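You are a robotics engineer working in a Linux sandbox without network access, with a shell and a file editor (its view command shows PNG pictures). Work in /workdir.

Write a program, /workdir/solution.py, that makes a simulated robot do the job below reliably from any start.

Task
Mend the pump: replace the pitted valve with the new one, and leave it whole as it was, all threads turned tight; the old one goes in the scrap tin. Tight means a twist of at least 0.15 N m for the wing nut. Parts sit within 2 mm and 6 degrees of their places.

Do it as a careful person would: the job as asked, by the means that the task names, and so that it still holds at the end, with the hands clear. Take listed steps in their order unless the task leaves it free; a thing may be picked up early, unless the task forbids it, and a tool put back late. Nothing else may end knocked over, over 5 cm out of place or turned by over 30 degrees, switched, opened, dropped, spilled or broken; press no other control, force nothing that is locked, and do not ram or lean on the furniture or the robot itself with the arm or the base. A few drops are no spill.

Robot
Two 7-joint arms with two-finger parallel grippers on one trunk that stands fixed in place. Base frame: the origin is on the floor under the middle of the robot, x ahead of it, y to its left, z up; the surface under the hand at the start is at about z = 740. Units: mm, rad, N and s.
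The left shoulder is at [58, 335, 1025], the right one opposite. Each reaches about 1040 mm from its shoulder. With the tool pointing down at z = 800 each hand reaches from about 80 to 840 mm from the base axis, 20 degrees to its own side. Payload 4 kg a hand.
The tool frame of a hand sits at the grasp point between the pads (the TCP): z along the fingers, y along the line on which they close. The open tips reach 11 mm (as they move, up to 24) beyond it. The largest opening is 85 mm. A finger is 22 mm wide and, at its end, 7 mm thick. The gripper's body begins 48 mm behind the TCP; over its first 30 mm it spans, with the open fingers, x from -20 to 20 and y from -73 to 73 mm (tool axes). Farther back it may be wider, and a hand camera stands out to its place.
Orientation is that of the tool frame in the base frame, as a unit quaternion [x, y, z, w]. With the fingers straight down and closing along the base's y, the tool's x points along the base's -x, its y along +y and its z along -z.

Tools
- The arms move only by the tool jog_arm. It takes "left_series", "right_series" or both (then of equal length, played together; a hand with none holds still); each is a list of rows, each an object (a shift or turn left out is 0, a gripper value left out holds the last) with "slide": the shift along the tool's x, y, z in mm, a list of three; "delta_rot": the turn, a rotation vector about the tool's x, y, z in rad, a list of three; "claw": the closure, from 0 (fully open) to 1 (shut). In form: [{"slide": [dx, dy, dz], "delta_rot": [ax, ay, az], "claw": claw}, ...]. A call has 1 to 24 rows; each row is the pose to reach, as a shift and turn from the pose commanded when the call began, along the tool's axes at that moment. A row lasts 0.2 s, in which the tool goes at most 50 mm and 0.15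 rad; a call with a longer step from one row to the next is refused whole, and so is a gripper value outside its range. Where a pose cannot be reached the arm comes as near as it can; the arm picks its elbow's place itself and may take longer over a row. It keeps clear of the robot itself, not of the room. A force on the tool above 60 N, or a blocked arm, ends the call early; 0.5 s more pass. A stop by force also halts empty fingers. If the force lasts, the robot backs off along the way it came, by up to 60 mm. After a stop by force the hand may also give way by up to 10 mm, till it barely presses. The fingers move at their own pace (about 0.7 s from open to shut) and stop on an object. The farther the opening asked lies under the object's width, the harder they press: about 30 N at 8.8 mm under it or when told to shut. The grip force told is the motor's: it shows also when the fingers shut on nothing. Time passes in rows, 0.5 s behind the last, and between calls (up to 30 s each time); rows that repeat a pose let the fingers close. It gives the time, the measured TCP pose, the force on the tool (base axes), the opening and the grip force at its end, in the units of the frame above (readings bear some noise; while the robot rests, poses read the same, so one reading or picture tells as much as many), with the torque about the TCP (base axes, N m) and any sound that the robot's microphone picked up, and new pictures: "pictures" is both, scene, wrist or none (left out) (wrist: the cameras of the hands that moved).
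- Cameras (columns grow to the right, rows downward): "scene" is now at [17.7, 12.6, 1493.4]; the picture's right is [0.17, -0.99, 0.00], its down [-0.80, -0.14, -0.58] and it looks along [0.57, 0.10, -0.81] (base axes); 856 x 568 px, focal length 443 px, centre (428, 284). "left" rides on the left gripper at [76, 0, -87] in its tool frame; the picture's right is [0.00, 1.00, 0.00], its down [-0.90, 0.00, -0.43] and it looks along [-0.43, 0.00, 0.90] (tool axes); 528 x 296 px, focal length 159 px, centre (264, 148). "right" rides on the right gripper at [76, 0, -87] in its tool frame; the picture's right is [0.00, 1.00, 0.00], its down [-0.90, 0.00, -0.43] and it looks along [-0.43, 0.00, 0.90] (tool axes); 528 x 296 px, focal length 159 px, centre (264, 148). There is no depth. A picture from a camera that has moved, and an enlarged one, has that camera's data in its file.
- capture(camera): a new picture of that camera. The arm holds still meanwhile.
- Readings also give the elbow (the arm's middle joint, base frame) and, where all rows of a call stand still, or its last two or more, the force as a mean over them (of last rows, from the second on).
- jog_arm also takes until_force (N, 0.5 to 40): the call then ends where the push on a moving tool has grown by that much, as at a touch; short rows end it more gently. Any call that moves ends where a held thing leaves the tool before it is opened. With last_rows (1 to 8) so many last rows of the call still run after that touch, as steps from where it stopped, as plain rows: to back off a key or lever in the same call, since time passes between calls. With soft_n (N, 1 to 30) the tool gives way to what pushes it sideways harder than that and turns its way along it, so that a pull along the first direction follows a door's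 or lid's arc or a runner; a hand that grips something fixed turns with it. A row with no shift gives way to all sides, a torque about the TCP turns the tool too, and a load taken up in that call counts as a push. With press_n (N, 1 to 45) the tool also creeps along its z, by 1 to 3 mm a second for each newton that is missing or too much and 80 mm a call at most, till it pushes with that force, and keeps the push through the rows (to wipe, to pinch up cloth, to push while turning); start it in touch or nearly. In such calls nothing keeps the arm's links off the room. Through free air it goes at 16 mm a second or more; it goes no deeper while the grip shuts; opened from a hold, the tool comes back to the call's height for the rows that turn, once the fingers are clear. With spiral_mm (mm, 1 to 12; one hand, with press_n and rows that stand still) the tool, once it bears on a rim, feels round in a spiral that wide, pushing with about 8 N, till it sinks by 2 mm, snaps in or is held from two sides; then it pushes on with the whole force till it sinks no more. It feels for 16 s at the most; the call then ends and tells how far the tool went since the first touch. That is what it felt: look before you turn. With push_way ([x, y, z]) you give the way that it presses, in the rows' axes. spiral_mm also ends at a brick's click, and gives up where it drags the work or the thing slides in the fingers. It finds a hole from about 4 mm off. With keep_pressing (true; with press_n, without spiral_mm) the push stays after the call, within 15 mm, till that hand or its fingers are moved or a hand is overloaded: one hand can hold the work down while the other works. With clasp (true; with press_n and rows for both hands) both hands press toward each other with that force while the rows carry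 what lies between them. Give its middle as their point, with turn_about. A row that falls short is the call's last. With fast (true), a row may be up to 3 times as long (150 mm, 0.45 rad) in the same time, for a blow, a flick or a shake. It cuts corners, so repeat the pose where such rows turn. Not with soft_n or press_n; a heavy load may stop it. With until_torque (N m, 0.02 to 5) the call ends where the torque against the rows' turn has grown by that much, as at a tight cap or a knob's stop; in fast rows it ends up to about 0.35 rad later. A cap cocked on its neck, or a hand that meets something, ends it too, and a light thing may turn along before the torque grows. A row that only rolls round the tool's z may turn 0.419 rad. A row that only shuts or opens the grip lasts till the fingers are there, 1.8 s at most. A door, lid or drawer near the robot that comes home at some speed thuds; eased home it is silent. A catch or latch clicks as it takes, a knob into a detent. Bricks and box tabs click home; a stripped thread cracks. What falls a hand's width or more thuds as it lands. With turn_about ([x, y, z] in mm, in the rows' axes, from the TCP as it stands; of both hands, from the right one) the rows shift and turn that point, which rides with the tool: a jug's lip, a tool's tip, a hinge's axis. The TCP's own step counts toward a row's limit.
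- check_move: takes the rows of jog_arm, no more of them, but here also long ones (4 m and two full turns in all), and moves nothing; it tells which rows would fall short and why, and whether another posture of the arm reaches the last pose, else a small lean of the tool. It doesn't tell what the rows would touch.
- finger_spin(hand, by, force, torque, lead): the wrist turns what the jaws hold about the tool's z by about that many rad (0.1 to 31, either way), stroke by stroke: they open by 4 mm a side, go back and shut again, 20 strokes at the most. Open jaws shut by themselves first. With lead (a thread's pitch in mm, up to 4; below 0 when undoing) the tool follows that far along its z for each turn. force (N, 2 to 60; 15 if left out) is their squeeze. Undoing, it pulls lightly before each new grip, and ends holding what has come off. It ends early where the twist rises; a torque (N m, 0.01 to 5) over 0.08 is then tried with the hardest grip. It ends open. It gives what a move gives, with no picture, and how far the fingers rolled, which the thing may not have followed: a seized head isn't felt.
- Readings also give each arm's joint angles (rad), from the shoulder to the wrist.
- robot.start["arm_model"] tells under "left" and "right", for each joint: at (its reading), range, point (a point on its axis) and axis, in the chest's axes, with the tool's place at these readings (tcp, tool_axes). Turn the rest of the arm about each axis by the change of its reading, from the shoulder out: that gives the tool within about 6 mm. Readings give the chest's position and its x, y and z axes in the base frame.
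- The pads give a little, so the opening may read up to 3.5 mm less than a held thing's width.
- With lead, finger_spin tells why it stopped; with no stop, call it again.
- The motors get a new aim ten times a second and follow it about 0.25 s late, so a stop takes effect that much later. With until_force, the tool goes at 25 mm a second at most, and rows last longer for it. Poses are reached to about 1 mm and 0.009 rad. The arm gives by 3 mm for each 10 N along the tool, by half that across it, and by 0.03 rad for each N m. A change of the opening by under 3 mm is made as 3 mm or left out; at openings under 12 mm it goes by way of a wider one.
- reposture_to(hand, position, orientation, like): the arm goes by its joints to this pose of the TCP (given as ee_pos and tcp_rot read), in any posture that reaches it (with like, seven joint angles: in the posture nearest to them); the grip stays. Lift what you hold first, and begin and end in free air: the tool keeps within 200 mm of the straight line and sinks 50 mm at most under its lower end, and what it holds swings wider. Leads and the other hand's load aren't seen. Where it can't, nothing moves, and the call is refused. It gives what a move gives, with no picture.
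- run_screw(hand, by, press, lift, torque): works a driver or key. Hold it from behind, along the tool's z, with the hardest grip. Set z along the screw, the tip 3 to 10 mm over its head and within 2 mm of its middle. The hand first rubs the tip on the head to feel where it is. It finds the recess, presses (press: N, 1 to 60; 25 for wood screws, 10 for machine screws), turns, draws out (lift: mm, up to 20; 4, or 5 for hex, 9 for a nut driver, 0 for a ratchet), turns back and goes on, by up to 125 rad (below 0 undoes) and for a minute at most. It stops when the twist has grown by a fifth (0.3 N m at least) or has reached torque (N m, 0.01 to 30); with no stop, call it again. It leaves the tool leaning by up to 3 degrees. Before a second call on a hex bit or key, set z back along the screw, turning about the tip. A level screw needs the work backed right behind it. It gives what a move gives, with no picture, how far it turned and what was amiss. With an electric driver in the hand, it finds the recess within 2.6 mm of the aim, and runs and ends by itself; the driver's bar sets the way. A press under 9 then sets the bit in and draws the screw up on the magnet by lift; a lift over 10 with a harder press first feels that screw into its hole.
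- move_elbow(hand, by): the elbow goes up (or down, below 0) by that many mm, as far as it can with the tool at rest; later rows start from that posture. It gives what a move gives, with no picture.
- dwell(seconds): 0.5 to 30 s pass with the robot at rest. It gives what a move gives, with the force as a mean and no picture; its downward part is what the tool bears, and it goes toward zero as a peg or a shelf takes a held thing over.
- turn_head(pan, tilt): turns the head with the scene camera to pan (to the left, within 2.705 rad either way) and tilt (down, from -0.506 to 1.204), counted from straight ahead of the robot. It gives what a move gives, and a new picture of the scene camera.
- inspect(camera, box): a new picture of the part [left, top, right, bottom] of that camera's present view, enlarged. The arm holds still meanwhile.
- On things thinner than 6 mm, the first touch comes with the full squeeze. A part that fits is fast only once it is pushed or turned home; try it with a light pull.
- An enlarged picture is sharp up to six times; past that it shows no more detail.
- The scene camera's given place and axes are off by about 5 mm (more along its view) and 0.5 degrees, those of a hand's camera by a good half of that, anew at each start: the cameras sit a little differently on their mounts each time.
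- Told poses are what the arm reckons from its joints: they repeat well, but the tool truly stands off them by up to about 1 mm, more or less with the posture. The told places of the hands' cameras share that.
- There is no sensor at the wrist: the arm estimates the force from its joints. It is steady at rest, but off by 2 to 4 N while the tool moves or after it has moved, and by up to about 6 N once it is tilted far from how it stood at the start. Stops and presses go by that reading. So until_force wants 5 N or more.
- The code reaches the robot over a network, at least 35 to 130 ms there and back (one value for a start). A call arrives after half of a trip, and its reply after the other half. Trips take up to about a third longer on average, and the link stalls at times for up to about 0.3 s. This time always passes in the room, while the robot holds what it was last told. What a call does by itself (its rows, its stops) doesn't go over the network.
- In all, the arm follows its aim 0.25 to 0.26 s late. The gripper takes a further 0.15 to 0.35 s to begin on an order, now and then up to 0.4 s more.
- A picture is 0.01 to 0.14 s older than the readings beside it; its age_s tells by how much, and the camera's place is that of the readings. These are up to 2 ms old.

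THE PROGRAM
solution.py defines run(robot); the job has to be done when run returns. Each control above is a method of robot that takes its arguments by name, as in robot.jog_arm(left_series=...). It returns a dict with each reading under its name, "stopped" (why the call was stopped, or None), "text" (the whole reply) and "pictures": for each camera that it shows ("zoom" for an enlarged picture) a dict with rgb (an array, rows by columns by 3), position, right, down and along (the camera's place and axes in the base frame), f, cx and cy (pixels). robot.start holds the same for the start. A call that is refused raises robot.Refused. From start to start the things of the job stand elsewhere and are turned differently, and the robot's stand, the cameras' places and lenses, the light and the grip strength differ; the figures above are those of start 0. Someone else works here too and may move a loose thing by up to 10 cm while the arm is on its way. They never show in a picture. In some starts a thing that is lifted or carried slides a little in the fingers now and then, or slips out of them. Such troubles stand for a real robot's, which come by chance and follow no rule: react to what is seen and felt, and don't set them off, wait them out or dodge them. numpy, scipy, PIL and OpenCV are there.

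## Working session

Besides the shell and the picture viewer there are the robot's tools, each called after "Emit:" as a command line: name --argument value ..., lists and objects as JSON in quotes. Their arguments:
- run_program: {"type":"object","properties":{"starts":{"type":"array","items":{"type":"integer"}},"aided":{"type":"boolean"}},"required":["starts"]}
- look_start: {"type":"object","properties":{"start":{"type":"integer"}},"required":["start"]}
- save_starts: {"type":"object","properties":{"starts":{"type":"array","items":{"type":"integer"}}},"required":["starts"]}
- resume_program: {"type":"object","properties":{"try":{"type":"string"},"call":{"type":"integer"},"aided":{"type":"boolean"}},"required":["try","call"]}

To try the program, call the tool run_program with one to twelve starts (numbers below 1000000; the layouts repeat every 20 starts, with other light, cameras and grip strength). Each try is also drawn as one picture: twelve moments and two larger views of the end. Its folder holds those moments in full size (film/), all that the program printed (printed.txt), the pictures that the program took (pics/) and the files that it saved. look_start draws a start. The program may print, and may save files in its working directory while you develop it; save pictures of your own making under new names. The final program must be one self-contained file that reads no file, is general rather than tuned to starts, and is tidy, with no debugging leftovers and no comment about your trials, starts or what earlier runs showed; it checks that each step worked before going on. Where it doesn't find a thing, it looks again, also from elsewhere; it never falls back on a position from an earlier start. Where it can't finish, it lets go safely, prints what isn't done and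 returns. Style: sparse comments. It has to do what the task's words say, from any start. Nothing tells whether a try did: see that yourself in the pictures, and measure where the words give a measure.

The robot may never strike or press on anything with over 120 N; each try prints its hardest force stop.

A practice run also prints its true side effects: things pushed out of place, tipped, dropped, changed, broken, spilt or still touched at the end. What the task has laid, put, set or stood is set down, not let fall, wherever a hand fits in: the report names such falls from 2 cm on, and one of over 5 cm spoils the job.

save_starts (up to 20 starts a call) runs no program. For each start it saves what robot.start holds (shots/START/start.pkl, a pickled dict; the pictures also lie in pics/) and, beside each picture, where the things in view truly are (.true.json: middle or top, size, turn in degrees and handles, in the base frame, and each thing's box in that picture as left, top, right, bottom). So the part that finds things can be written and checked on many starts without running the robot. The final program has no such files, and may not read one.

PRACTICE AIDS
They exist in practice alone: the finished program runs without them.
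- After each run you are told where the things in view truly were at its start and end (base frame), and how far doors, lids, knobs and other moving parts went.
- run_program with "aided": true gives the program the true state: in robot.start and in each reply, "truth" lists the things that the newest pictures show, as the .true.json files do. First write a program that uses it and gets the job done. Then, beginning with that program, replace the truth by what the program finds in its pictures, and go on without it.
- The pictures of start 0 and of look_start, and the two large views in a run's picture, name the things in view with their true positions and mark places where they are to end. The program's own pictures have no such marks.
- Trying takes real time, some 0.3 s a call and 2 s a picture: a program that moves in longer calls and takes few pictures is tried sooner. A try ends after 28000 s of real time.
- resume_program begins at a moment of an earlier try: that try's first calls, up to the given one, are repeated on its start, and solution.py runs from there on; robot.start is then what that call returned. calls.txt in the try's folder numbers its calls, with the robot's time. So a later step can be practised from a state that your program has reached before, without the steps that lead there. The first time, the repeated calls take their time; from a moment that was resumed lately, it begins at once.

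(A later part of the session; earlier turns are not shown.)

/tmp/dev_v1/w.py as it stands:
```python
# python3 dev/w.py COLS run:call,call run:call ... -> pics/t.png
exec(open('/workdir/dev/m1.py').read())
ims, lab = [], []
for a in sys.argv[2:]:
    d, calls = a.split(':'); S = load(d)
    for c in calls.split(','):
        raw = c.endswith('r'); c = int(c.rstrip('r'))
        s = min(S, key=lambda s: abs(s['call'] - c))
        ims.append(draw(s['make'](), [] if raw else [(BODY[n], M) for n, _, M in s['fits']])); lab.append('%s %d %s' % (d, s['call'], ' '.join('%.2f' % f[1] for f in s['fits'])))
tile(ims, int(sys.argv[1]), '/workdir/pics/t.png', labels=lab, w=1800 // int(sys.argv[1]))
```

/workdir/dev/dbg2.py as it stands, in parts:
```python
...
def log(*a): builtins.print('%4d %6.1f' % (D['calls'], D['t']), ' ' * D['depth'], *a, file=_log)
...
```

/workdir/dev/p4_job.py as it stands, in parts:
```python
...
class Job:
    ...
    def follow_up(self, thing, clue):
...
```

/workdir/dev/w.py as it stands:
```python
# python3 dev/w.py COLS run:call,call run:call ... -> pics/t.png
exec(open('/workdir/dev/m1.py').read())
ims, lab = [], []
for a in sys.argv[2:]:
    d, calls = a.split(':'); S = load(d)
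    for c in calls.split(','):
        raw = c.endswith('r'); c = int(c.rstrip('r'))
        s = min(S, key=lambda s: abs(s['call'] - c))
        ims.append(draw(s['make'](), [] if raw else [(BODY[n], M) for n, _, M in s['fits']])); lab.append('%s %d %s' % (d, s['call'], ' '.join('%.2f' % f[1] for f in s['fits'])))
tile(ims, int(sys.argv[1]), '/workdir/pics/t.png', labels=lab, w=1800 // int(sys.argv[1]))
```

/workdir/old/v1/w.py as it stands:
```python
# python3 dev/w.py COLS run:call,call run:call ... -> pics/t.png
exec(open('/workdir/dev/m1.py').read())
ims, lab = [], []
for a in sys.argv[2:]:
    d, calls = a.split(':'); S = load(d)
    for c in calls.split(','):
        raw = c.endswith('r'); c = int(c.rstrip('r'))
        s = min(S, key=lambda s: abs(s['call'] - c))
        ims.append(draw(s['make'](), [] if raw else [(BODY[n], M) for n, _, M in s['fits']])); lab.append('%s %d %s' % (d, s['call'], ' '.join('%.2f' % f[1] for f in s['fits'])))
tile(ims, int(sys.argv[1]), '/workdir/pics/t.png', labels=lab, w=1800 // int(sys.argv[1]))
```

```bash
cd /workdir; f(){ awk -v a=$2 -v b=$3 '$1>=a && $1<=b' runs/029_start$1/log.txt | grep -v "^ *[0-9]* *[0-9.]* *\. " | cut -c1-170; }; g(){ awk -v a=$2 -v b=$3 '$1>=a && $1<=b' runs/029_start$1/log.txt | cut -c1-200 | sed 's/ q [-0-9. ]* e[0-9]*//'; }; g 86 252 286 | sed 's/  */ /g'; echo; g 86 33 43 | sed 's/  */ /g'
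```

```text
 252 510.0 . l 4 [514.6 -0. 940.5] y1.57 w 56.0 F [-1.1, -0.8, -0.6] M -0.03 
 252 510.0 see left pump 15
 253 510.0 * follow pump 0.79 [515.4 -0.3 755.4] h0.00 t0.0 err [ 0.4 -0.3 0.4] tyaw -90.0 ttilt 0 cpu 0.2
 253 510.0 -> True
 253 510.0 close_on left clamp bar
 253 510.0 best_pick left clamp bar
 253 510.0 -> ([515.4 -0.3 885.4] 1.57 0.00 21.90 37.90 True)
 254 511.5 . l 1 [514.7 0.4 920.6] y1.57 w 38.0 F [-1.1, -1.1, 0.2] M 0.12 
 254 511.5 see left clamp bar
 255 511.5 * follow clamp bar 0.89 [515.3 -0.3 859.2] h1.57 t0.0 err [ 0.3 -0.3 -0.2] tyaw -90.0 ttilt 0 cpu 0.1
 255 511.5 -> True
 255 511.5 best_pick left clamp bar
 255 511.5 -> ([515.3 -0.3 885.1] 1.57 0.00 21.90 37.90 True)
 256 512.4 . l 1 [514.6 -0.7 921. ] y1.57 w 38.0 F [-1.3, -0.5, 0.3] M 0.07 
 257 514.5 . l 8 [514.9 -0. 885.3] y1.57 w 38.0 F [-1.4, -0.4, 1.0] M 0.04 
 258 515.9 . l 1 [514.8 -0. 885.2] y1.57 w 22.0 F [-1.5, -0.3, 0.9] M 0.04 
 259 517.8 . l 6 [515.2 -0.5 910.5] y1.57 w 22.0 F [0.3, 0.1, -1.1] M -0.12 
 260 518.7 . l 2 [515. -0.2 940.7] y1.57 w 0.0 F [-1.0, -0.6, 0.8] M -0.12 stopped in row 2 (left hand): the held thing left the tool; the commanded pose is 
 260 518.7 PRINT Trouble: the clamp bar slipped out of the fingers.
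 260 518.7 recover
 261 520.1 . l 1 [515. -0.1 940.6] y1.57 w 16.0 F [-1.0, -0.4, 0.9] M -0.11 
 261 520.1 lay_aside clamp bar
 261 520.1 take clamp bar
 261 520.1 visit clamp bar
 261 520.1 find clamp bar
 261 520.1 changes clamp bar
 262 523.2 . l 12 [ 479.8 470.3 1000.2] y0.60 w 16.0 F [-0.8, -1.1, 1.4] M -0.04 
 263 523.2 -> ([608.5 260.8 755.1] h0.00 t0.0 [515.4 -0.3 859.4] h1.57 t0.0)
 263 523.2 follow_up clamp bar [608.5 260.8 755.1] h0.00 t0.0
 264 525.3 . l 7 [608.5 260.4 939.7] y-0.00 w 56.0 F [-1.5, -0.4, -0.2] M -0.11 
 265 525.3 * follow clamp bar 0.28 [598.2 261.6 755.1] h-0.00 t0.0 err [ 83.2 261.6 -104.2] tyaw -90.0 ttilt 0 cpu 0.1
 265 525.3 * match clamp bar 0.70 [587.1 259.6 753.5] h-1.57 t87.7 err [ 72.1 254.9 -110.3] tyaw -90.0 ttilt 0 cpu 9.9
 265 525.3 -> (0.70 [587.1 259.6 753.5] h-1.57 t87.7)
 266 536.2 . l 1 [587.1 255.2 940.4] y-0.00 w 56.0 F [-1.7, -1.0, 0.7] M -0.12 
 266 536.2 see left clamp bar 15
 267 536.2 * follow clamp bar 0.74 [587.1 259.1 753.6] h-1.57 t88.8 err [ 72.1 254.4 -110.3] tyaw -90.0 ttilt 0 cpu 0.1
 267 536.2 -> True
 267 536.2 close_on left clamp bar
 267 536.2 best_pick left clamp bar
 267 536.2 -> ([587.1 254.1 769.5] -0.00 0 9.07 25.07 False)
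 268 537.6 . l 3 [587.4 254. 839.8] y-0.00 w 24.8 F [-2.5, 0.6, 2.6] M 0.07 
 268 537.6 see left clamp bar
 269 537.6 * follow clamp bar 0.74 [587.1 259. 753.5] h-1.57 t88.2 err [ 72.1 254.4 -110.3] tyaw -90.0 ttilt 0 cpu 0.1
 269 537.6 -> True
 269 537.6 best_pick left clamp bar
 269 537.6 -> ([587.1 254. 769.5] -0.00 0 9.30 25.30 False)
 270 538.5 . l 1 [587.3 254.1 839.7] y-0.00 w 24.8 F [-2.3, 0.6, 2.4] M 0.03 
 271 542.2 . l 15 [586.8 253.7 778.6] y-0.00 w 24.8 F [-0.1, -1.0, 3.0] M 0.04 stopped in row 15 (left hand): the force on the tool changed by as much as was
 272 543.2 . l 2 [587. 253.4 778.7] y-0.00 w 24.8 F [0.6, -1.3, 3.2] M -0.05 stopped in row 2 (left hand): the force on the tool changed by as much as was a
 272 543.2 PRINT Trouble: something is in the way of the fingers at the clamp bar.
 272 543.2 recover
 273 545.0 . l 6 [587. 254.1 804.2] y-0.00 w 24.8 F [0.0, 0.1, 0.6] M -0.19 
 274 547.1 . l 4 [586.8 253.1 939.2] y-0.00 w 24.8 F [-1.5, -1.7, 0.3] M -0.1 
 274 547.1 lay_aside clamp bar
 274 547.1 take clamp bar
 274 547.1 visit clamp bar
 275 548.3 . l 1 [586.9 254.1 939.8] y-0.00 w 56.0 F [-1.2, -0.7, 0.2] M -0.02 
 275 548.3 see left clamp bar 15
 276 548.3 * follow clamp bar 0.73 [576.1 259. 753.6] h-1.57 t88.9 err [ 61.1 254.3 -110.3] tyaw -90.0 ttilt 0 cpu 0.1
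 276 548.3 -> True
 276 548.3 close_on left clamp bar
 276 548.3 best_pick left clamp bar
 277 548.3 check_move every row is in reach
 277 548.3 -> ([570.6 254. 768.5] -0.00 -0.35 9.00 25.00 False)
 278 549.8 . l 1 [570.8 253.7 939.2] y0.01 w 24.8 F [0.0, -0.5, 1.2] M -0.08 
 279 551.0 . l 3 [570.8 254.3 939.6] y0.01 w 24.8 F [-0.1, -0.9, 0.9] M -0.09 
 280 552.9 . l 3 [571.2 253.9 841.5] y0.01 w 24.8 F [-0.2, 0.3, 0.8] M -0.12 
 280 552.9 see left clamp bar
 281 552.9 * follow clamp bar 0.73 [576. 259.3 753.6] h-1.57 t88.2 err [ 61. 254.6 -110.3] tyaw -90.0 ttilt 0 cpu 0.1
 281 552.9 -> True
 281 552.9 best_pick left clamp bar
 282 552.9 check_move every row is in reach
 282 552.9 -> ([570.6 254.3 768.5] 0.00 -0.35 9.27 25.27 False)
 283 553.9 . l 1 [570.8 255. 839.9] y0.00 w 24.8 F [-0.8, 0.5, 0.5] M -0.08 
 284 557.3 . l 15 [570.3 254.4 781.2] y-0.00 w 24.8 F [-1.4, -0.3, 2.1] M -0.04 stopped in row 14 (left hand): the force on the tool changed by as much as was
 285 558.3 . l 3 [570.7 254.1 781.2] y-0.00 w 24.8 F [-1.3, -0.4, 1.5] M -0.04 stopped in row 2 (left hand): the force on the tool changed by as much as was a
 285 558.3 PRINT Trouble: something is in the way of the fingers at the clamp bar.
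 285 558.3 recover
 286 560.8 . l 6 [570.9 254.4 805.8] y-0.00 w 24.8 F [-0.7, -1.3, -0.1] M -0.12 

 33 62.9 * follow new valve 0.72 [619.6 267.1 762.1] h1.60 t120.1 err [ 0.2 0.7 -0.9] tyaw 70.0 ttilt 120 cpu 0.1
 33 62.9 -> True
 33 62.9 best_pick left new valve
 34 62.9 check_move every row is in reach
 34 62.9 -> ([619. 292.1 765.9] 4.74 -0.79 26 42 True)
 35 64.4 . l 3 [619.8 278.9 940.9] y-4.69 w 42.5 F [-3.7, -1.0, 1.5] M -0.14 
 36 69.4 . l 22 [619.1 290.1 940.2] y-1.92 w 42.5 F [-0.5, -2.5, 2.0] M -0.11 
 37 70.5 . l 3 [618.7 292.3 940.9] y-1.54 w 42.5 F [-1.1, -2.8, 0.8] M -0.08 
 38 72.6 . l 7 [618.9 292.8 940.8] y-1.55 w 42.5 F [-0.8, -1.5, -0.5] M 0.06 
 39 73.8 . l 3 [619.4 292.1 840.3] y-1.55 w 42.5 F [-0.2, -1.2, 0.8] M 0.04 
 40 77.7 . l 15 [619.6 291.3 770.3] y-1.55 w 42.5 F [-1.6, -1.5, -0.2] M 0.05 stopped in row 15 (left hand): the force on the tool changed by as much as w
 41 78.9 . l 1 [619.2 291.6 770.1] y-1.55 w 42.5 F [-1.9, -2.1, 0.4] M 0.06 stopped in row 1 (left hand): the force on the tool changed by as much as was 
 41 78.9 PRINT Trouble: something is in the way of the fingers at the new valve.
 41 78.9 recover
 42 80.6 . l 6 [619.4 291.9 795.3] y-1.55 w 42.5 F [-1.5, -0.9, 0.3] M 0.03 
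 43 82.7 . l 4 [618.5 291.8 939.5] y-1.54 w 42.5 F [-0.3, -0.7, -1.0] M -0.14 
```

```bash
cd /workdir; cat > dev/lg.sh <<'E'
#!/bin/bash
# lg.sh RUN_startS a b [m]
awk -v a=$2 -v b=$3 '$1>=a && $1<=b' /workdir/runs/$1/log.txt | if [ -z "$4" ]; then grep -v "^ *[0-9]* *[0-9.]* *\. "; else sed 's/ q [-0-9. ]* e[0-9]*//'; fi | grep -v "check_move every\| -> True\| take \| bring \| recover\| close_on\| best_pick\| see \| visit " | sed 's/  */ /g; s/stopped in row \([0-9]*\) ([a-z]* hand): the force on the tool changed.*/TOUCH \1/; s/ cpu [0-9.]*//' | cut -c1-190
E
chmod +x dev/lg.sh; dev/lg.sh 029_start84 184 217 m; echo; dev/lg.sh 029_start85 184 232
```

```text
 184 379.8 . r 3 [664.8 -48.5 940.8] y-1.57 w 25.6 F [-0.4, 0.9, 2.0] M -0.17 
 184 379.8 DROP pitted valve
 185 381.1 . r 1 [664.8 -48.5 940.8] y-1.57 w 0.0 F [-0.4, 1.0, 2.0] M -0.17 
 185 381.1 PRINT Trouble: the pitted valve slipped out of the fingers.
 186 382.3 . r 1 [664.8 -48.5 940.8] y-1.57 w 16.0 F [-0.3, 1.0, 2.0] M -0.17 
 186 382.3 scrap pitted valve
 186 382.3 find pitted valve
 186 382.3 changes pitted valve
 187 386.0 . r 12 [ 480.1 -469.9 1000.4] y-0.60 w 16.0 F [0.2, 0.2, 0.2] M -0.18 
 188 386.0 -> ([ 705.2 -611.8 755.5] h0.00 t0.0 [665.4 -48.8 798.7] h-0.00 t0.0)
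 188 386.0 follow_up pitted valve [ 705.2 -611.8 755.5] h0.00 t0.0
 189 391.1 . r 7 [ 664.8 -588.1 949.5] y-0.09 w 56.0 F [-0.3, 3.2, -0.7] M 0.12 right hand out of reach, approached as far as the arm can: row 7 (row 7: joint 7 at its end (1 is at the shoul
 189 391.1 PRINT Trouble: the right arm did not get through.
 189 391.1 scrap pitted valve
 189 391.1 find pitted valve
 189 391.1 changes pitted valve
 190 392.0 . r move_elbow [ 664.8 -588.2 949.3] y-0.09 w 56.0 F [1.2, 2.1, -1.3] M 0.01 right hand out of reach, approached as far as the arm can: row 1
 191 393.9 . r 6 [ 479.3 -470.7 1000.4] y-0.60 w 56.0 F [2.2, 1.2, 1.3] M -0.21 
 192 393.9 -> ([ 705.1 -611.9 755.5] h0.00 t0.0 [ 722.3 -104.9 755.5] h0.00 t0.0 [665.4 -48.8 798.7] h-0.00 t0.0)
 192 393.9 follow_up pitted valve [ 705.1 -611.9 755.5] h0.00 t0.0
 193 397.2 . r move_elbow [ 479.7 -470.3 1000.5] y-0.60 w 56.0 F [-1.0, -0.5, 1.4] M -0.06 right hand out of reach, approached as far as the arm can: row 1
 194 401.3 . r 7 [ 665. -588.1 947.9] y-0.08 w 56.0 F [-0.4, 2.2, 0.4] M 0.08 right hand out of reach, approached as far as the arm can: row 7 (row 7: joint 7 at its end (1 is at the shoulde
 194 401.3 PRINT Trouble: the right arm did not get through.
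 194 401.3 scrap pitted valve
 194 401.3 find pitted valve
 194 401.3 changes pitted valve
 195 402.3 . r move_elbow [ 664.8 -588.6 948.4] y-0.08 w 56.0 F [1.2, 1.2, 0.0] M 0.1 right hand out of reach, approached as far as the arm can: row 1
 196 404.1 . r 6 [ 480.1 -469.3 1000.1] y-0.60 w 56.0 F [1.9, 0.3, 0.0] M -0.18 
 197 404.1 -> ([665.4 -48.8 798.7] h-0.00 t0.0)
 197 404.1 follow_up pitted valve [665.4 -48.8 798.7] h-0.00 t0.0
 198 407.6 . r move_elbow [ 480.5 -469.4 999.8] y-0.60 w 56.0 F [-1.1, -0.2, -0.8] M -0.05 right hand out of reach, approached as far as the arm can: row 1
 199 410.6 . r 12 [665.2 -48.8 941.2] y0.00 w 56.0 F [0.7, 0.0, 1.0] M -0.03 
 200 410.6 * follow pitted valve 0.31 [654.1 -47.6 798.6] h-0.00 t0.0 err [-9.9 1.4 -3.4] tyaw -101.0 ttilt 90
 200 410.6 * match pitted valve 0.61 [681.4 -52.4 819.8] h2.95 t90.1 err [-0.2 -0. -0.2] tyaw -101.0 ttilt 90
 200 410.6 -> (0.61 [681.4 -52.4 819.8] h2.95 t90.1)
 201 415.1 . r 1 [663.6 -48.2 941.3] y0.00 w 56.0 F [2.0, 1.2, 1.2] M -0.04 
 202 415.1 * follow pitted valve 0.65 [681.4 -52.4 819.8] h2.95 t90.1 err [-0.3 -0. -0.2] tyaw -101.0 ttilt 90
 202 415.1 rake right pitted valve
 203 418.4 . r 10 [663.3 -48.3 941.1] y-1.18 w 0.0 F [0.7, 1.4, 0.4] M 0.02 
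 204 419.4 . r 2 [663.2 -49.2 891.1] y-1.18 w 0.0 F [0.6, 1.3, -0.6] M 0.05 
 205 421.9 . r 11 [663.5 -48.7 856.4] y-1.18 w 0.0 F [2.4, -0.1, 1.8] M -0.06 TOUCH 10
 206 423.0 . r 5 [664.4 -48.4 856.4] y-1.18 w 0.0 F [0.3, 0.3, 0.2] M 0.02 TOUCH 3
 207 424.9 . r 7 [681.3 -30.5 848.4] y-1.18 w 0.0 F [-1.0, 0.0, 0.4] M -0.2 
 208 426.1 . r 3 [680.7 -30.9 940.6] y-1.18 w 0.0 F [1.8, 0.8, -0.8] M -0.01 
 208 426.1 PRINT Trouble: the pitted valve had to be dragged into the open.
 209 427.5 . r 1 [680.8 -30.7 940.4] y-1.18 w 16.0 F [0.2, 1.3, -0.7] M 0.1 
 209 427.5 scrap pitted valve
 210 430.0 . r 10 [663.4 -49.2 940.3] y0.00 w 56.0 F [1.9, -0.7, 0.5] M -0.12 
 211 430.0 * follow pitted valve 0.66 [681.4 -52.1 819.1] h2.95 t87.9 err [-0.3 0.3 -0.2] tyaw -101.0 ttilt 87
 211 430.0 rake right pitted valve
 212 433.3 . r 10 [664. -48.3 940.2] y-1.18 w 0.0 F [1.2, 0.7, -0.2] M -0.04 
 213 434.2 . r 2 [663.1 -49.3 890.8] y-1.18 w 0.0 F [-0.1, 0.6, 0.8] M 0.04 
 214 436.6 . r 11 [664.2 -48.5 856.2] y-1.18 w 0.0 F [1.9, 1.0, 1.4] M -0.09 TOUCH 9
 215 437.6 . r 4 [664.2 -48.7 856.2] y-1.18 w 0.0 F [1.1, 0.8, 1.3] M -0.01 TOUCH 2
 216 439.5 . r 7 [671.8 -68. 853.4] y-1.18 w 0.0 F [-2.5, 4.0, 5.0] M 0.02 
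 217 440.8 . r 3 [672.8 -71.8 938.7] y-1.18 w 0.0 F [0.1, 2.2, 1.5] M -0.21 
 217 440.8 PRINT Trouble: the pitted valve had to be dragged into the open.

 184 376.7 PRINT Trouble: the pitted valve slipped out of the fingers.
 185 377.9 scrap pitted valve
 185 377.9 find pitted valve
 185 377.9 changes pitted valve
 187 379.9 -> ([ 601.2 -237.5 755.4] h0.00 t0.0 [ 663.6 -329.5 755.4] h0.00 t0.0 [ 652.3 -255.4 755.4] h0.00 t0.0 [513.3 -78.3 755.4] h0.00 t0.0 [ 564.7 -101.6 798.6] h-0.00 t0.0)
 187 379.9 follow_up pitted valve [ 601.2 -237.5 755.4] h0.00 t0.0
 189 382.7 * follow pitted valve 0.27 [ 601.6 -237.7 755.3] h0.00 t0.0 err [-0.4 0.3 5.3] tyaw -71.0 ttilt 67
 189 382.7 * match pitted valve 0.66 [ 619. -241.5 760.7] h2.95 t67.4 err [ 0.6 -0.3 -0.4] tyaw -71.0 ttilt 67
 189 382.7 -> (0.66 [ 619. -241.5 760.7] h2.95 t67.4)
 191 387.0 * follow pitted valve 0.65 [ 619.1 -241.5 760.6] h2.95 t67.5 err [ 0.8 -0.4 -0.5] tyaw -71.0 ttilt 67
 191 387.0 -> ([ 603. -238.4 781.8] -1.76 0 37.62 53.62 False)
 194 392.1 * follow pitted valve 0.65 [ 617.9 -242. 761.2] h2.95 t67.5 err [-0.5 -0.8 0.1] tyaw -71.0 ttilt 67
 194 392.1 -> ([ 601.8 -238.9 782.4] -1.76 0 37.62 53.62 False)
 197 397.5 PRINT Trouble: something is in the way of the fingers at the pitted valve.
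 199 400.4 scrap pitted valve
 201 403.7 * follow pitted valve 0.65 [ 619.2 -241.1 761.1] h2.96 t67.4 err [ 0.8 -0.1 0. ] tyaw -71.0 ttilt 67
 201 403.7 -> ([ 603.1 -238.1 782.3] -1.76 0 37.61 53.61 False)
 204 409.4 * follow pitted valve 0.65 [ 618.1 -241.8 762.2] h2.95 t67.5 err [-0.2 -0.7 1.1] tyaw -71.0 ttilt 67
 204 409.4 -> ([ 602.1 -238.8 783.4] -1.76 0 37.62 53.62 False)
 207 415.2 PRINT Trouble: something is in the way of the fingers at the pitted valve.
 209 419.0 scrap pitted valve
 211 423.1 * follow pitted valve 0.66 [ 618.8 -241.9 761.5] h2.95 t67.4 err [ 0.5 -0.7 0.5] tyaw -71.0 ttilt 67
 211 423.1 rake right pitted valve
 216 433.1 PRINT Trouble: the pitted valve had to be dragged into the open.
 217 434.3 scrap pitted valve
 219 435.5 * follow pitted valve 0.24 [ 612.2 -250. 759.6] h3.01 t61.3 err [ 6.6 -1.9 1.2] tyaw -101.0 ttilt 111
 219 435.5 * match pitted valve 0.53 [ 607.1 -247.5 774.2] h3.10 t111.0 err [ 0.3 -0.8 0.8] tyaw -101.0 ttilt 111
 220 435.5 -> ([ 590.4 -251.7 781.2] -1.62 0.35 37.69 53.69 False)
 224 442.6 * follow pitted valve 0.60 [ 606.5 -248. 773.6] h3.10 t111.0 err [-0.3 -1.3 0.2] tyaw -101.0 ttilt 111
 224 442.6 * match pitted valve 0.60 [ 606.5 -248. 773.6] h3.10 t111.0 err [-0.3 -1.3 0.1] tyaw -101.0 ttilt 111
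 225 442.6 -> ([ 589.7 -252.2 780.6] -1.62 0.35 37.70 53.70 False)
 228 448.8 PRINT Trouble: something is in the way of the fingers at the pitted valve.
 231 453.4 scrap pitted valve
```

```bash
cd /workdir; python3 dev/w.py 3 029_start81:232r,334 029_start84:196,216 029_start85:194,226 029_start90:312,314 029_start86:265
```

```text
(no output)
```

View /workdir/pics/t.png

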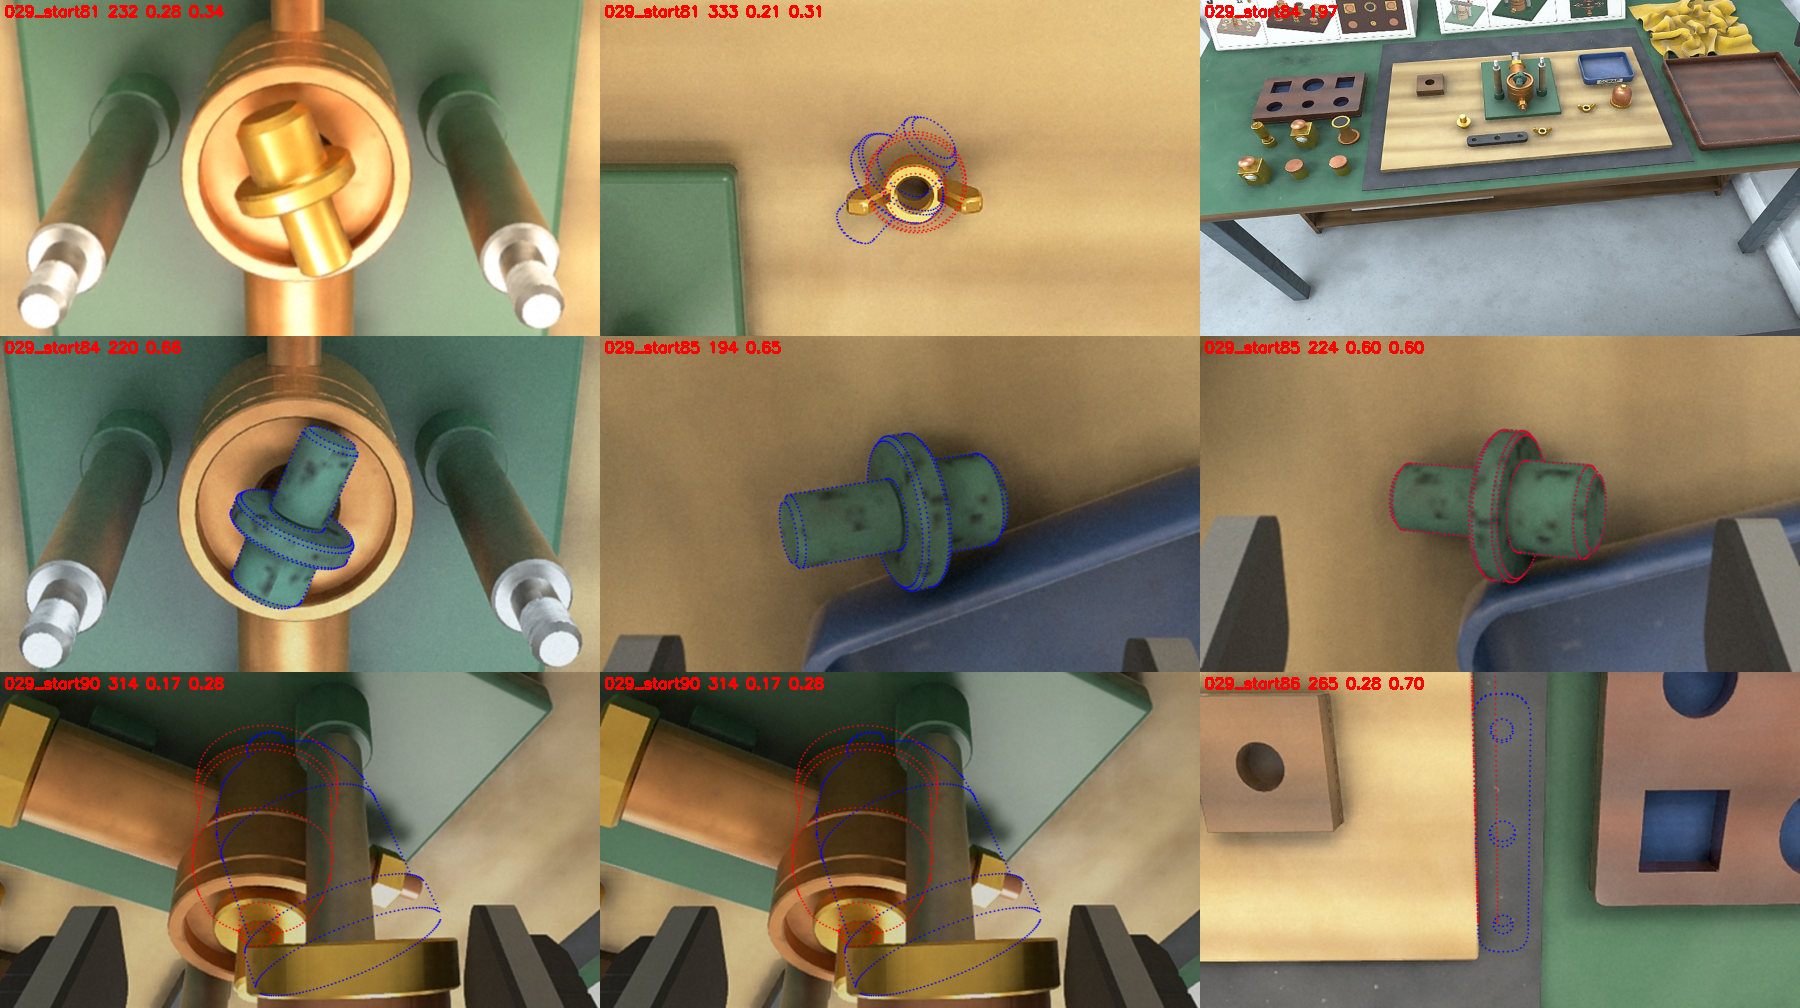

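```bash
cd /workdir
dev/lg.sh 029_start91 112 150 m | head -70; dev/lg.sh 029_start91 150 165; dev/lg.sh 029_start91 195 264 | grep -v sightings | tail -32
```

```text
 112 271.7 . r 1 [465.6 -89.3 906.9] y-1.08 w 15.6 F [-1.8, 1.2, -1.7] M -0.29 
 113 273.4 . r 6 [464.8 -89.1 931.8] y-1.08 w 15.6 F [-2.7, 1.4, -2.6] M -0.11 
 114 274.2 . r 1 [464.9 -89.4 940. ] y-1.08 w 15.6 F [-0.4, 0.8, -0.3] M -0.07 
 115 277.3 . r move_elbow [465.4 -89.5 939.8] y-1.08 w 15.6 F [-1.6, 1.5, -1.3] M -0.23 right hand out of reach, approached as far as the arm can: row 1
 115 277.3 put_on_board right (right)
 115 277.3 free_spot right 0.00 [-0.1 0. 26.5] h0.00 t179.9 (right)
 116 277.3 -> ([536.8 53.8 754.8] -1.57)
 116 277.3 set_down right [536.8 53.8 754.8] -1.57
 117 279.3 . r 7 [516.2 14.2 940.5] y-1.43 w 0.0 F [-3.6, 0.0, -0.2] M -0.09 stopped in row 6 (right hand): the held thing left the tool; the commanded pose is now the measured one heard: th
 117 279.3 PRINT Trouble: the right wing nut slipped out of the fingers.
 118 280.5 . r 1 [516.1 14.2 940.3] y-1.43 w 16.0 F [-2.9, 0.1, -0.1] M -0.05 
 118 280.5 lay_aside right wing nut
 118 280.5 find right wing nut
 118 280.5 changes right wing nut
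 119 283.6 . r 13 [ 480.6 -470.3 1000.2] y-0.60 w 16.0 F [0.0, 1.1, -0.3] M -0.16 
 120 283.6 -> ([478. 9.4 754.8] h0.00 t0.0 [433.2 -54.9 754.8] h0.00 t0.0 [465.1 -89.3 868.6] h1.57 t0.0)
 120 283.6 follow_up right wing nut [478. 9.4 754.8] h0.00 t0.0
 121 286.7 . l 12 [479.6 8.1 939.8] y0.01 w 56.4 F [-0.5, 3.1, -0.2] M 0.04 
 122 286.7 * follow right wing nut 0.08 [479.9 9.1 755. ] h0.01 t0.0 err [ 0.9 4.1 -10.1] tyaw -25.0 ttilt 90
 122 286.7 * match right wing nut 0.55 [482.1 16.7 780.7] h-1.94 t97.8 err [-0.5 2.5 4.4] tyaw -25.0 ttilt 90
 122 286.7 -> (0.55 [482.1 16.7 780.7] h-1.94 t97.8)
 122 286.7 follow_up right wing nut [433.2 -54.9 754.8] h0.00 t0.0
 123 295.8 . l 12 [ 479. 470.5 1000.2] y0.60 w 56.4 F [-1.1, 1.9, -0.4] M 0.03 
 124 298.7 . r 11 [432.8 -54.9 939.2] y0.00 w 55.9 F [-1.4, -0.5, 1.6] M -0.02 
 125 298.7 * follow right wing nut 0.00 [432.9 -52.7 754. ] h-0.08 t0.0 err [-46.1 -57.7 -11. ] tyaw -25.0 ttilt 90
 125 298.7 * match right wing nut 0.43 [418.6 -49.2 789.3] h0.03 t91.9 err [-50.5 -53.9 14. ] tyaw -25.0 ttilt 90
 125 298.7 -> (0.43 [418.6 -49.2 789.3] h0.03 t91.9)
 125 298.7 follow_up right wing nut [465.1 -89.3 868.6] h1.57 t0.0
 126 303.1 . r 2 [465.2 -89.1 939.6] y0.00 w 55.9 F [-3.0, 2.1, -0.2] M -0.19 
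 127 303.1 * follow right wing nut 0.00 [463.6 -88.7 868.6] h1.55 t0.0 err [-15.4 -93.7 103.5] tyaw -25.0 ttilt 90
 127 303.1 * match right wing nut 0.35 [473.7 -68.2 853.4] h0.02 t64.0 err [ 3.7 -73.1 82.8] tyaw -25.0 ttilt 90
 127 303.1 -> (0.35 [473.7 -68.2 853.4] h0.02 t64.0)
 128 312.8 . r 3 [478. 7.5 939.4] y0.00 w 55.9 F [-1.3, -1.8, -1.2] M -0.23 
 129 312.8 * follow right wing nut 0.52 [481. 16. 780.7] h-1.93 t97.8 err [-1.5 1.8 4.3] tyaw -25.0 ttilt 90
 129 312.8 * match right wing nut 0.55 [483.3 16.5 770.5] h-1.92 t96.9 err [ 0.9 2.2 -5.7] tyaw -25.0 ttilt 90
 130 312.8 -> ([482.9 6.9 790.3] -2.31 -0.35 33.01 39.01 False)
 131 319.0 . r 18 [483.2 6.8 939.9] y-2.31 w 38.8 F [-0.4, 0.3, -1.3] M -0.18 
 132 320.3 . r 3 [483.1 6.7 939.9] y-2.31 w 38.8 F [-1.6, 2.0, 0.2] M -0.1 
 133 321.4 . r 3 [482.4 6.4 839.5] y-2.31 w 38.8 F [-0.4, 0.6, -0.6] M -0.09 
 134 321.4 * follow right wing nut 0.61 [482.8 14.8 774.8] h-2.02 t89.6 err [-0.5 0.8 -0.2] tyaw -25.0 ttilt 90
 134 321.4 * match right wing nut 0.62 [483.2 15.3 775.5] h-2.01 t89.6 err [-0. 1.3 0.6] tyaw -25.0 ttilt 90
 135 321.4 -> ([478.7 5.7 793.2] -2.01 -0.35 34 50 True)
 136 324.8 . r 3 [482.3 6.9 940.7] y-2.31 w 38.8 F [0.3, 2.1, -3.3] M 0.03 
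 137 326.0 . r 3 [482.5 6.4 939.5] y-2.31 w 38.8 F [0.3, 0.9, -1.1] M -0.17 
 138 327.1 . r 3 [478.5 6.2 939.6] y-2.01 w 50.0 F [-1.5, -1.1, -0.4] M -0.18 
 139 328.3 . r 3 [479.7 5.2 940.3] y-2.01 w 50.0 F [-0.2, 0.7, 0.2] M -0.08 
 140 329.4 . r 3 [479.1 6.1 840. ] y-2.01 w 50.0 F [-2.7, 2.7, 0.5] M 0.13 
 141 332.0 . r 10 [478.4 5.3 792.2] y-2.01 w 50.0 F [-1.4, 1.0, 1.4] M 0.0 
 142 333.8 . r 1 [478.5 5.4 792.7] y-2.01 w 34.0 F [-1.5, 0.8, 1.2] M 0.01 
 143 335.6 . r 6 [478.4 6. 818. ] y-2.01 w 34.0 F [-3.0, 1.0, -2.1] M 0.2 
 144 337.1 . r 5 [478.8 5. 933.8] y-2.02 w 20.4 F [-1.2, 1.3, -2.6] M -0.2 stopped in row 5 (right hand): the held thing left the tool; the commanded pose is now the measured one
 144 337.1 PRINT Trouble: the right wing nut slipped out of the fingers.
 144 337.1 lay_aside right wing nut
 144 337.1 find right wing nut
 144 337.1 changes right wing nut
 145 337.8 . r 1 [479.1 4.9 940.2] y-2.02 w 0.0 F [-1.0, 2.2, -0.6] M 0.01 
 146 339.0 . r 3 [478.4 4.9 940.2] y-2.02 w 0.0 F [-2.0, -0.8, 0.0] M 0.01 
 147 342.7 . r 12 [ 480.4 -469. 999.3] y-0.60 w 0.0 F [-0.4, -1.3, -1.3] M -0.02 
 148 342.7 -> ([443.4 47.3 754.8] h0.00 t0.0 [438.4 -50.9 754.8] h0.00 t0.0 [465.1 -89.3 868.6] h1.57 t0.0)
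 148 342.7 follow_up right wing nut [443.4 47.3 754.8] h0.00 t0.0
 149 346.3 . l 11 [443.7 49.2 940.7] y0.00 w 56.4 F [-0.6, 0.4, 0.7] M 0.1 
 150 346.3 * follow right wing nut 0.18 [456.8 43.4 754.8] h0.02 t0.0 err [ 1.8 -7.6 1.7] tyaw 11.0 ttilt 88
 150 346.3 * match right wing nut 0.67 [465.6 67.4 749. ] h0.99 t0.0 err [ 2.6 1.4 -6. ] tyaw -123.0 ttilt 0
 150 346.3 -> (0.00 [465.6 67.4 749. ] h0.99 t0.0)
 150 346.3 follow_up right wing nut [438.4 -50.9 754.8] h0.00 t0.0
 150 346.3 * follow right wing nut 0.18 [456.8 43.4 754.8] h0.02 t0.0 err [ 1.8 -7.6 1.7] tyaw 11.0 ttilt 88
 150 346.3 * match right wing nut 0.67 [465.6 67.4 749. ] h0.99 t0.0 err [ 2.6 1.4 -6. ] tyaw -123.0 ttilt 0
 150 346.3 -> (0.00 [465.6 67.4 749. ] h0.99 t0.0)
 150 346.3 follow_up right wing nut [438.4 -50.9 754.8] h0.00 t0.0
 154 361.2 * follow right wing nut 0.00 [438.4 -50.9 754.8] h0.00 t0.0 err [ -16.6 -101.9 1.8] tyaw 11.0 ttilt 88
 154 361.2 * match right wing nut 0.42 [419.7 -49.2 788.4] h0.01 t91.3 err [ -25.4 -100.1 25.1] tyaw 11.0 ttilt 88
 154 361.2 -> (0.42 [419.7 -49.2 788.4] h0.01 t91.3)
 154 361.2 follow_up right wing nut [465.1 -89.3 868.6] h1.57 t0.0
 156 366.1 * follow right wing nut 0.00 [464.9 -89.6 867.9] h1.56 t0.0 err [ 9.9 -140.6 114.8] tyaw 11.0 ttilt 88
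 156 366.1 * match right wing nut 0.43 [493.2 -61. 862.6] h3.14 t126.5 err [ 30.2 -111.9 93.7] tyaw 11.0 ttilt 88
 156 366.1 -> (0.43 [493.2 -61. 862.6] h3.14 t126.5)
 158 377.4 * sightings right wing nut 0.60 [458.1 40.7 763.6] h1.85 t92.2 err [ 0.3 -0.7 0.2] tyaw 11.0 ttilt 88
 158 377.4 * sightings right wing nut 0.38 [314.5 255.7 767. ] h-2.51 t121.1 err [-155.4 184.6 -3.1] tyaw -123.0 ttilt 0
 158 377.4 * sightings right wing nut 0.37 [313.9 323.8 766.4] h-2.58 t119.0 err [-156.5 253.2 -3.4] tyaw -123.0 ttilt 0
 158 377.4 * sightings right wing nut 0.54 [ 566.2 -432.5 768. ] h2.78 t126.9 err [ 103.8 -480.7 -1. ] tyaw 11.0 ttilt 88
 158 377.4 follow_up right wing nut [458.1 40.7 763.6] h1.85 t92.2
 160 385.8 * follow right wing nut 0.61 [457.3 40.8 764.1] h1.73 t91.8 err [ 0.7 -0.4 0.8] tyaw 11.0 ttilt 88
 160 385.8 * match right wing nut 0.66 [464.9 66.9 750.4] h0.99 t0.0 err [ 1.9 0.9 -4.6] tyaw -123.0 ttilt 0
 160 385.8 -> (0.00 [464.9 66.9 750.4] h0.99 t0.0)
 160 385.8 follow_up right wing nut [ 769.6 -339.3 769.1] h-2.96 t128.1
 163 398.6 * follow right wing nut 0.31 [ 776.9 -350.9 769.4] h-3.00 t129.7 err [ 314.3 -403. 0.1] tyaw 11.0 ttilt 88
 163 398.6 * match right wing nut 0.40 [ 788.5 -350.4 754.8] h-3.00 t128.9 err [ 325.8 -402.5 -14.5] tyaw 11.0 ttilt 88
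 163 398.6 -> (0.40 [ 788.5 -350.4 754.8] h-3.00 t128.9)
 163 398.6 follow_up right wing nut [ 703.2 -345.9 762.1] h-2.24 t90.5
 165 406.0 * follow right wing nut 0.24 [ 724.8 -346.1 762.6] h-2.30 t92.8 err [ 263.2 -404.5 -0.9] tyaw 11.0 ttilt 88
 165 406.0 * match right wing nut 0.35 [ 669.6 -349.1 766.9] h-1.23 t83.4 err [ 217.9 -409.4 5. ] tyaw 11.0 ttilt 88
 165 406.0 -> (0.35 [ 669.6 -349.1 766.9] h-1.23 t83.4)
 217 574.4 -> (0.36 [ 669.3 -349. 772.3] h-1.26 t83.7)
 219 583.1 follow_up right wing nut [ 713.5 -337.3 762.2] h0.49 t87.4
 221 587.0 * follow right wing nut 0.23 [ 700.6 -353.8 762.6] h0.40 t88.2 err [ 254.8 -400.9 -0.1] tyaw 11.0 ttilt 88
 221 587.0 * match right wing nut 0.38 [ 719.3 -341.3 752.3] h-1.31 t80.2 err [ 266.8 -401.8 -9. ] tyaw 11.0 ttilt 88
 221 587.0 -> (0.38 [ 719.3 -341.3 752.3] h-1.31 t80.2)
 221 587.0 follow_up right wing nut [ 722.8 -349.2 762.9] h2.81 t90.2
 223 595.3 * follow right wing nut 0.14 [ 723.5 -347.4 763.2] h2.86 t91.1 err [ 258.9 -395.6 0. ] tyaw 11.0 ttilt 88
 223 595.3 * match right wing nut 0.34 [ 721.8 -340.8 751.8] h-1.38 t85.0 err [ 268.7 -401.6 -10.3] tyaw 11.0 ttilt 88
 223 595.3 -> (0.34 [ 721.8 -340.8 751.8] h-1.38 t85.0)
 226 606.7 follow_up right wing nut [401.1 244. 761.5] h1.29 t86.3
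 228 611.0 * follow right wing nut 0.28 [395.6 248.2 761.2] h1.32 t85.1 err [-64.9 191.8 -2.9] tyaw -123.0 ttilt 0
 228 611.0 * match right wing nut 0.36 [405.5 268. 744.3] h0.23 t89.3 err [-47.8 204.2 -20.6] tyaw -123.0 ttilt 0
 228 611.0 -> (0.36 [405.5 268. 744.3] h0.23 t89.3)
 235 632.0 follow_up right wing nut [459.4 41.5 764.3] h1.84 t93.2
 237 636.1 * follow right wing nut 0.62 [457.3 41. 764.3] h1.74 t91.8 err [ 0.6 -0.2 1. ] tyaw 11.0 ttilt 88
 237 636.1 -> (0.62 [457.3 41. 764.3] h1.74 t91.8)
 239 637.1 * follow right wing nut 0.62 [456.8 40.7 764.7] h1.71 t91.8 err [ 0.5 -0.5 1.4] tyaw 11.0 ttilt 88
 240 637.1 -> ([455.6 55.1 781.6] 0.92 0.35 29.94 35.94 False)
 244 643.0 * follow right wing nut 0.59 [457.9 41.2 765.4] h1.78 t89.9 err [ 0.8 -0. 2.4] tyaw 11.0 ttilt 88
 244 643.0 * match right wing nut 0.62 [463.5 67.8 752.2] h1.01 t0.0 err [ 0.5 1.8 -2.9] tyaw -123.0 ttilt 0
 244 643.0 -> ([463.5 67.8 777. ] 2.19 0 32.43 48.43 False)
 250 655.7 PRINT Trouble: something is in the way of the fingers at the right wing nut.
 252 659.0 lay_aside right wing nut
 254 662.9 * follow right wing nut 0.68 [464.2 66.8 752.7] h0.99 t0.0 err [ 1.2 0.8 -2.4] tyaw -123.0 ttilt 0
 254 662.9 -> ([464.2 66.8 777.5] 2.17 0 32.43 48.43 False)
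 257 669.3 * follow right wing nut 0.61 [462. 67.2 753.9] h0.99 t0.0 err [-1. 1.2 -1.2] tyaw -123.0 ttilt 0
 257 669.3 * match right wing nut 0.60 [462.1 67. 754.3] h0.99 t0.0 err [-0.9 1. -0.8] tyaw -123.0 ttilt 0
 257 669.3 -> ([462. 67.2 778.7] 2.17 0 32.43 48.43 False)
 262 680.6 put_on_board left (left)
 262 680.6 free_spot left -0.00 [-0. 0.4 26. ] h2.65 t179.9 (left)
 263 680.6 -> ([ 444.8 -162.2 754.8] 1.57)
 263 680.6 set_down left [ 444.8 -162.2 754.8] 1.57 -0.00
```

```bash
cd /workdir; dev/lg.sh 029_start90 120 176 | grep -v sightings | head -48; echo ...; dev/lg.sh 029_start90 298 316; echo; dev/lg.sh 029_start80 316 327 m | cut -c1-130| head -32
```

```text
 120 284.1 PRINT Trouble: the right wing nut slipped out of the fingers.
 121 285.3 lay_aside right wing nut
 121 285.3 find right wing nut
 121 285.3 changes right wing nut
 126 295.1 -> ([536.4 49.9 755.1] h0.00 t0.0 [690.1 24.4 755.1] h0.00 t0.0 [565.4 10.5 869.8] h1.58 t0.0)
 126 295.1 follow_up right wing nut [536.4 49.9 755.1] h0.00 t0.0
 128 298.8 * follow right wing nut 0.00 [536.4 49.9 755.1] h0.00 t0.0 err [ -28.6 39.9 -122. ] tyaw 52.0 ttilt 0
 128 298.8 * match right wing nut 0.42 [518.6 50.8 788.7] h0.04 t91.3 err [-36.4 41.2 -98.6] tyaw 52.0 ttilt 0
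 128 298.8 -> (0.42 [518.6 50.8 788.7] h0.04 t91.3)
 128 298.8 follow_up right wing nut [690.1 24.4 755.1] h0.00 t0.0
 130 304.4 * follow right wing nut 0.00 [689.5 25.1 755.1] h0.00 t0.0 err [ 124.5 15.1 -121.9] tyaw 52.0 ttilt 0
 130 304.4 * match right wing nut 0.00 [0. 0. 0.] h0.00 t0.0 err [-565. -10. -877.] tyaw 52.0 ttilt 0
 130 304.4 -> (0.00 [689.5 25.1 755.1] h0.00 t0.0)
 130 304.4 follow_up right wing nut [565.4 10.5 869.8] h1.58 t0.0
 132 312.2 * follow right wing nut 0.42 [565.7 9.9 875.3] h1.68 t0.0 err [ 0.7 -0.1 -1.7] tyaw 52.0 ttilt 0
 132 312.2 * match right wing nut 0.72 [564.9 9.9 876.9] h0.91 t0.0 err [-0.1 -0.1 -0.2] tyaw 52.0 ttilt 0
 132 312.2 -> (0.72 [564.9 9.9 876.9] h0.91 t0.0)
 134 322.0 * follow right wing nut 0.42 [565.9 9.8 875.5] h1.67 t0.0 err [ 0.9 -0.2 -1.5] tyaw 52.0 ttilt 0
 134 322.0 -> False
 134 322.0 find right wing nut
 134 322.0 changes right wing nut
 136 325.1 -> ([536.4 49.9 755.1] h0.00 t0.0 [690.1 24.5 755.1] h0.00 t0.0 [565.4 10.5 869.8] h1.58 t0.0)
 136 325.1 follow_up right wing nut [536.4 49.9 755.1] h0.00 t0.0
 138 328.0 * follow right wing nut 0.00 [536.4 49.9 755.1] h0.00 t0.0 err [ -28.6 39.9 -122. ] tyaw 52.0 ttilt 0
 138 328.0 * match right wing nut 0.41 [518.6 50.9 790.2] h0.04 t91.1 err [-36.5 41.3 -96.9] tyaw 52.0 ttilt 0
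 138 328.0 -> (0.41 [518.6 50.9 790.2] h0.04 t91.1)
 138 328.0 follow_up right wing nut [690.1 24.5 755.1] h0.00 t0.0
 140 333.0 * follow right wing nut 0.00 [689.7 24.3 755.2] h0.00 t0.0 err [ 124.7 14.3 -121.9] tyaw 52.0 ttilt 0
 140 333.0 * match right wing nut 0.00 [0. 0. 0.] h0.00 t0.0 err [-565. -10. -877.] tyaw 52.0 ttilt 0
 140 333.0 -> (0.00 [689.7 24.3 755.2] h0.00 t0.0)
 140 333.0 follow_up right wing nut [565.4 10.5 869.8] h1.58 t0.0
 142 341.0 * follow right wing nut 0.42 [565.7 9.7 875.6] h1.67 t0.0 err [ 0.7 -0.3 -1.4] tyaw 52.0 ttilt 0
 142 341.0 * match right wing nut 0.71 [565.1 9.8 876.9] h0.91 t0.0 err [ 0.1 -0.2 -0.2] tyaw 52.0 ttilt 0
 142 341.0 -> (0.71 [565.1 9.8 876.9] h0.91 t0.0)
 144 350.6 * follow right wing nut 0.42 [565.7 9.8 875.5] h1.66 t0.0 err [ 0.7 -0.2 -1.5] tyaw 52.0 ttilt 0
 144 350.6 -> False
 144 350.6 PRINT Trouble: the right wing nut is not to be made out.
 144 350.6 lay_aside right wing nut
 146 351.5 * follow right wing nut 0.42 [565.8 9.8 875.5] h1.67 t0.0 err [ 0.8 -0.2 -1.6] tyaw 52.0 ttilt 0
 146 351.5 * match right wing nut 0.71 [565. 9.8 877. ] h0.91 t0.0 err [-0. -0.2 -0.1] tyaw 52.0 ttilt 0
 148 356.2 * follow pump 0.67 [564.6 50. 755.5] h0.00 t0.0 err [-0.4 0.1 0.5] tyaw -90.0 ttilt 0
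 148 356.2 unscrew left right wing nut
 148 356.2 grip_nut left right wing nut 1
 148 356.2 see_nut left right wing nut
 151 358.2 * nut undone 7.81 err [-0. 0. 0.3] tyaw 52.0 ttilt 0
 155 367.2 comes_off left
 157 369.7 PRINT Trouble: the right wing nut slipped out of the fingers.
 158 370.9 lay_aside right wing nut
...
 298 577.2 PRINT Trouble: the air vessel slipped out of the fingers.
 299 578.3 put_in air vessel
 299 578.3 find air vessel
 299 578.3 changes air vessel
 301 581.7 -> ([535.5 60.7 755.1] h0.00 t0.0 [592.2 19.7 755.1] h0.00 t0.0 [554.7 59.1 811.5] h-0.07 t0.0)
 301 581.7 follow_up air vessel [535.5 60.7 755.1] h0.00 t0.0
 303 585.3 * follow air vessel 0.08 [538.1 60.6 755.1] h-0.00 t0.0 err [ -3.9 44.6 -87.4] tyaw -95.0 ttilt 35
 303 585.3 * match air vessel 0.22 [553.8 61.4 811. ] h-1.48 t134.2 err [ 13.6 25.7 -78.2] tyaw -95.0 ttilt 35
 303 585.3 -> (0.22 [553.8 61.4 811. ] h-1.48 t134.2)
 303 585.3 follow_up air vessel [592.2 19.7 755.1] h0.00 t0.0
 305 589.3 * follow air vessel 0.17 [578.5 24.8 755. ] h-0.00 t0.0 err [ 36.5 8.8 -87.5] tyaw -95.0 ttilt 35
 305 589.3 * match air vessel 0.59 [554.6 17.9 841.8] h-0.17 t153.0 err [ 24.9 -0.2 -52.7] tyaw -95.0 ttilt 35
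 305 589.3 -> (0.59 [554.6 17.9 841.8] h-0.17 t153.0)
 305 589.3 follow_up air vessel [554.7 59.1 811.5] h-0.07 t0.0
 307 593.2 * follow air vessel 0.28 [552.5 58.7 812. ] h-0.07 t0.0 err [ 10.5 42.7 -30.5] tyaw -95.0 ttilt 35
 307 593.2 * match air vessel 0.31 [572.4 56.4 809.4] h3.04 t95.8 err [ 3.1 43.2 -63.3] tyaw -95.0 ttilt 35
 307 593.2 -> (0.31 [572.4 56.4 809.4] h3.04 t95.8)
 309 601.2 * follow air vessel 0.48 [556.1 18.6 844. ] h-0.36 t150.5 err [ 26.8 -2.2 -49.9] tyaw -95.0 ttilt 35
 309 601.2 * match air vessel 0.32 [585.2 33.3 806.5] h-2.38 t93.1 err [ 23.4 -1.7 -65. ] tyaw -95.0 ttilt 35
 310 601.2 -> ([566.1 7.6 832.6] 2.00 -0.35 45.28 61.28 False)
 314 609.0 * follow air vessel 0.17 [548.6 21.1 845.4] h-0.27 t153.3 err [ 15.5 -9.2 -49.1] tyaw -180.0 ttilt 35
 314 609.0 * match air vessel 0.28 [560.6 44.5 774.1] h-0.00 t0.0 err [ 15.6 17.5 -68.4] tyaw -180.0 ttilt 35
 314 609.0 -> False
 314 609.0 PRINT Trouble: the air vessel is not where it was.

 316 559.8 . l 2 [615.9 50. 848.2] y1.57 w 11.7 F [-2.1, 4.3, 7.4] M -0.06 
 317 560.7 . l 2 [615.8 50.1 848.2] y1.57 w 11.7 F [0.1, 1.6, 6.3] M -0.01 
 318 561.7 . l 2 [615.9 50.1 848.1] y1.57 w 11.7 F [-2.3, -0.1, 8.0] M 0.0 
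 319 562.6 . l 2 [616. 50.1 848.2] y1.57 w 11.7 F [-4.9, 2.6, 9.0] M 0.01 
 320 563.5 . l 2 [616. 50.1 848.1] y1.57 w 11.7 F [-3.1, 2.1, 7.3] M 0.02 
 321 564.5 . l 2 [616. 49.8 848.2] y1.57 w 11.7 F [-2.6, 5.2, 7.6] M 0.01 
 322 565.4 . l 2 [615.1 50.1 848.2] y1.57 w 11.7 F [1.9, 0.2, 5.2] M 0.01 
 323 566.4 . l 2 [615.3 50.2 848.2] y1.57 w 11.7 F [-1.4, -1.2, 6.8] M 0.05 
 324 567.3 . l 2 [616.3 50.2 848.1] y1.57 w 11.7 F [-6.4, 3.2, 8.4] M -0.03 
 325 568.3 . l 2 [616.1 50.2 848. ] y1.57 w 11.7 F [-1.1, 1.6, 5.9] M -0.06 
 325 568.3 PRINT Trouble: the new valve does not go home.
 326 570.0 . l 6 [615.1 50.3 868.4] y1.57 w 11.7 F [-0.2, -0.4, -0.9] M -0.02 
 327 571.1 . l 3 [615.2 50.6 935.9] y1.57 w 11.7 F [-0.8, -0.2, -1.7] M 0.01 
```

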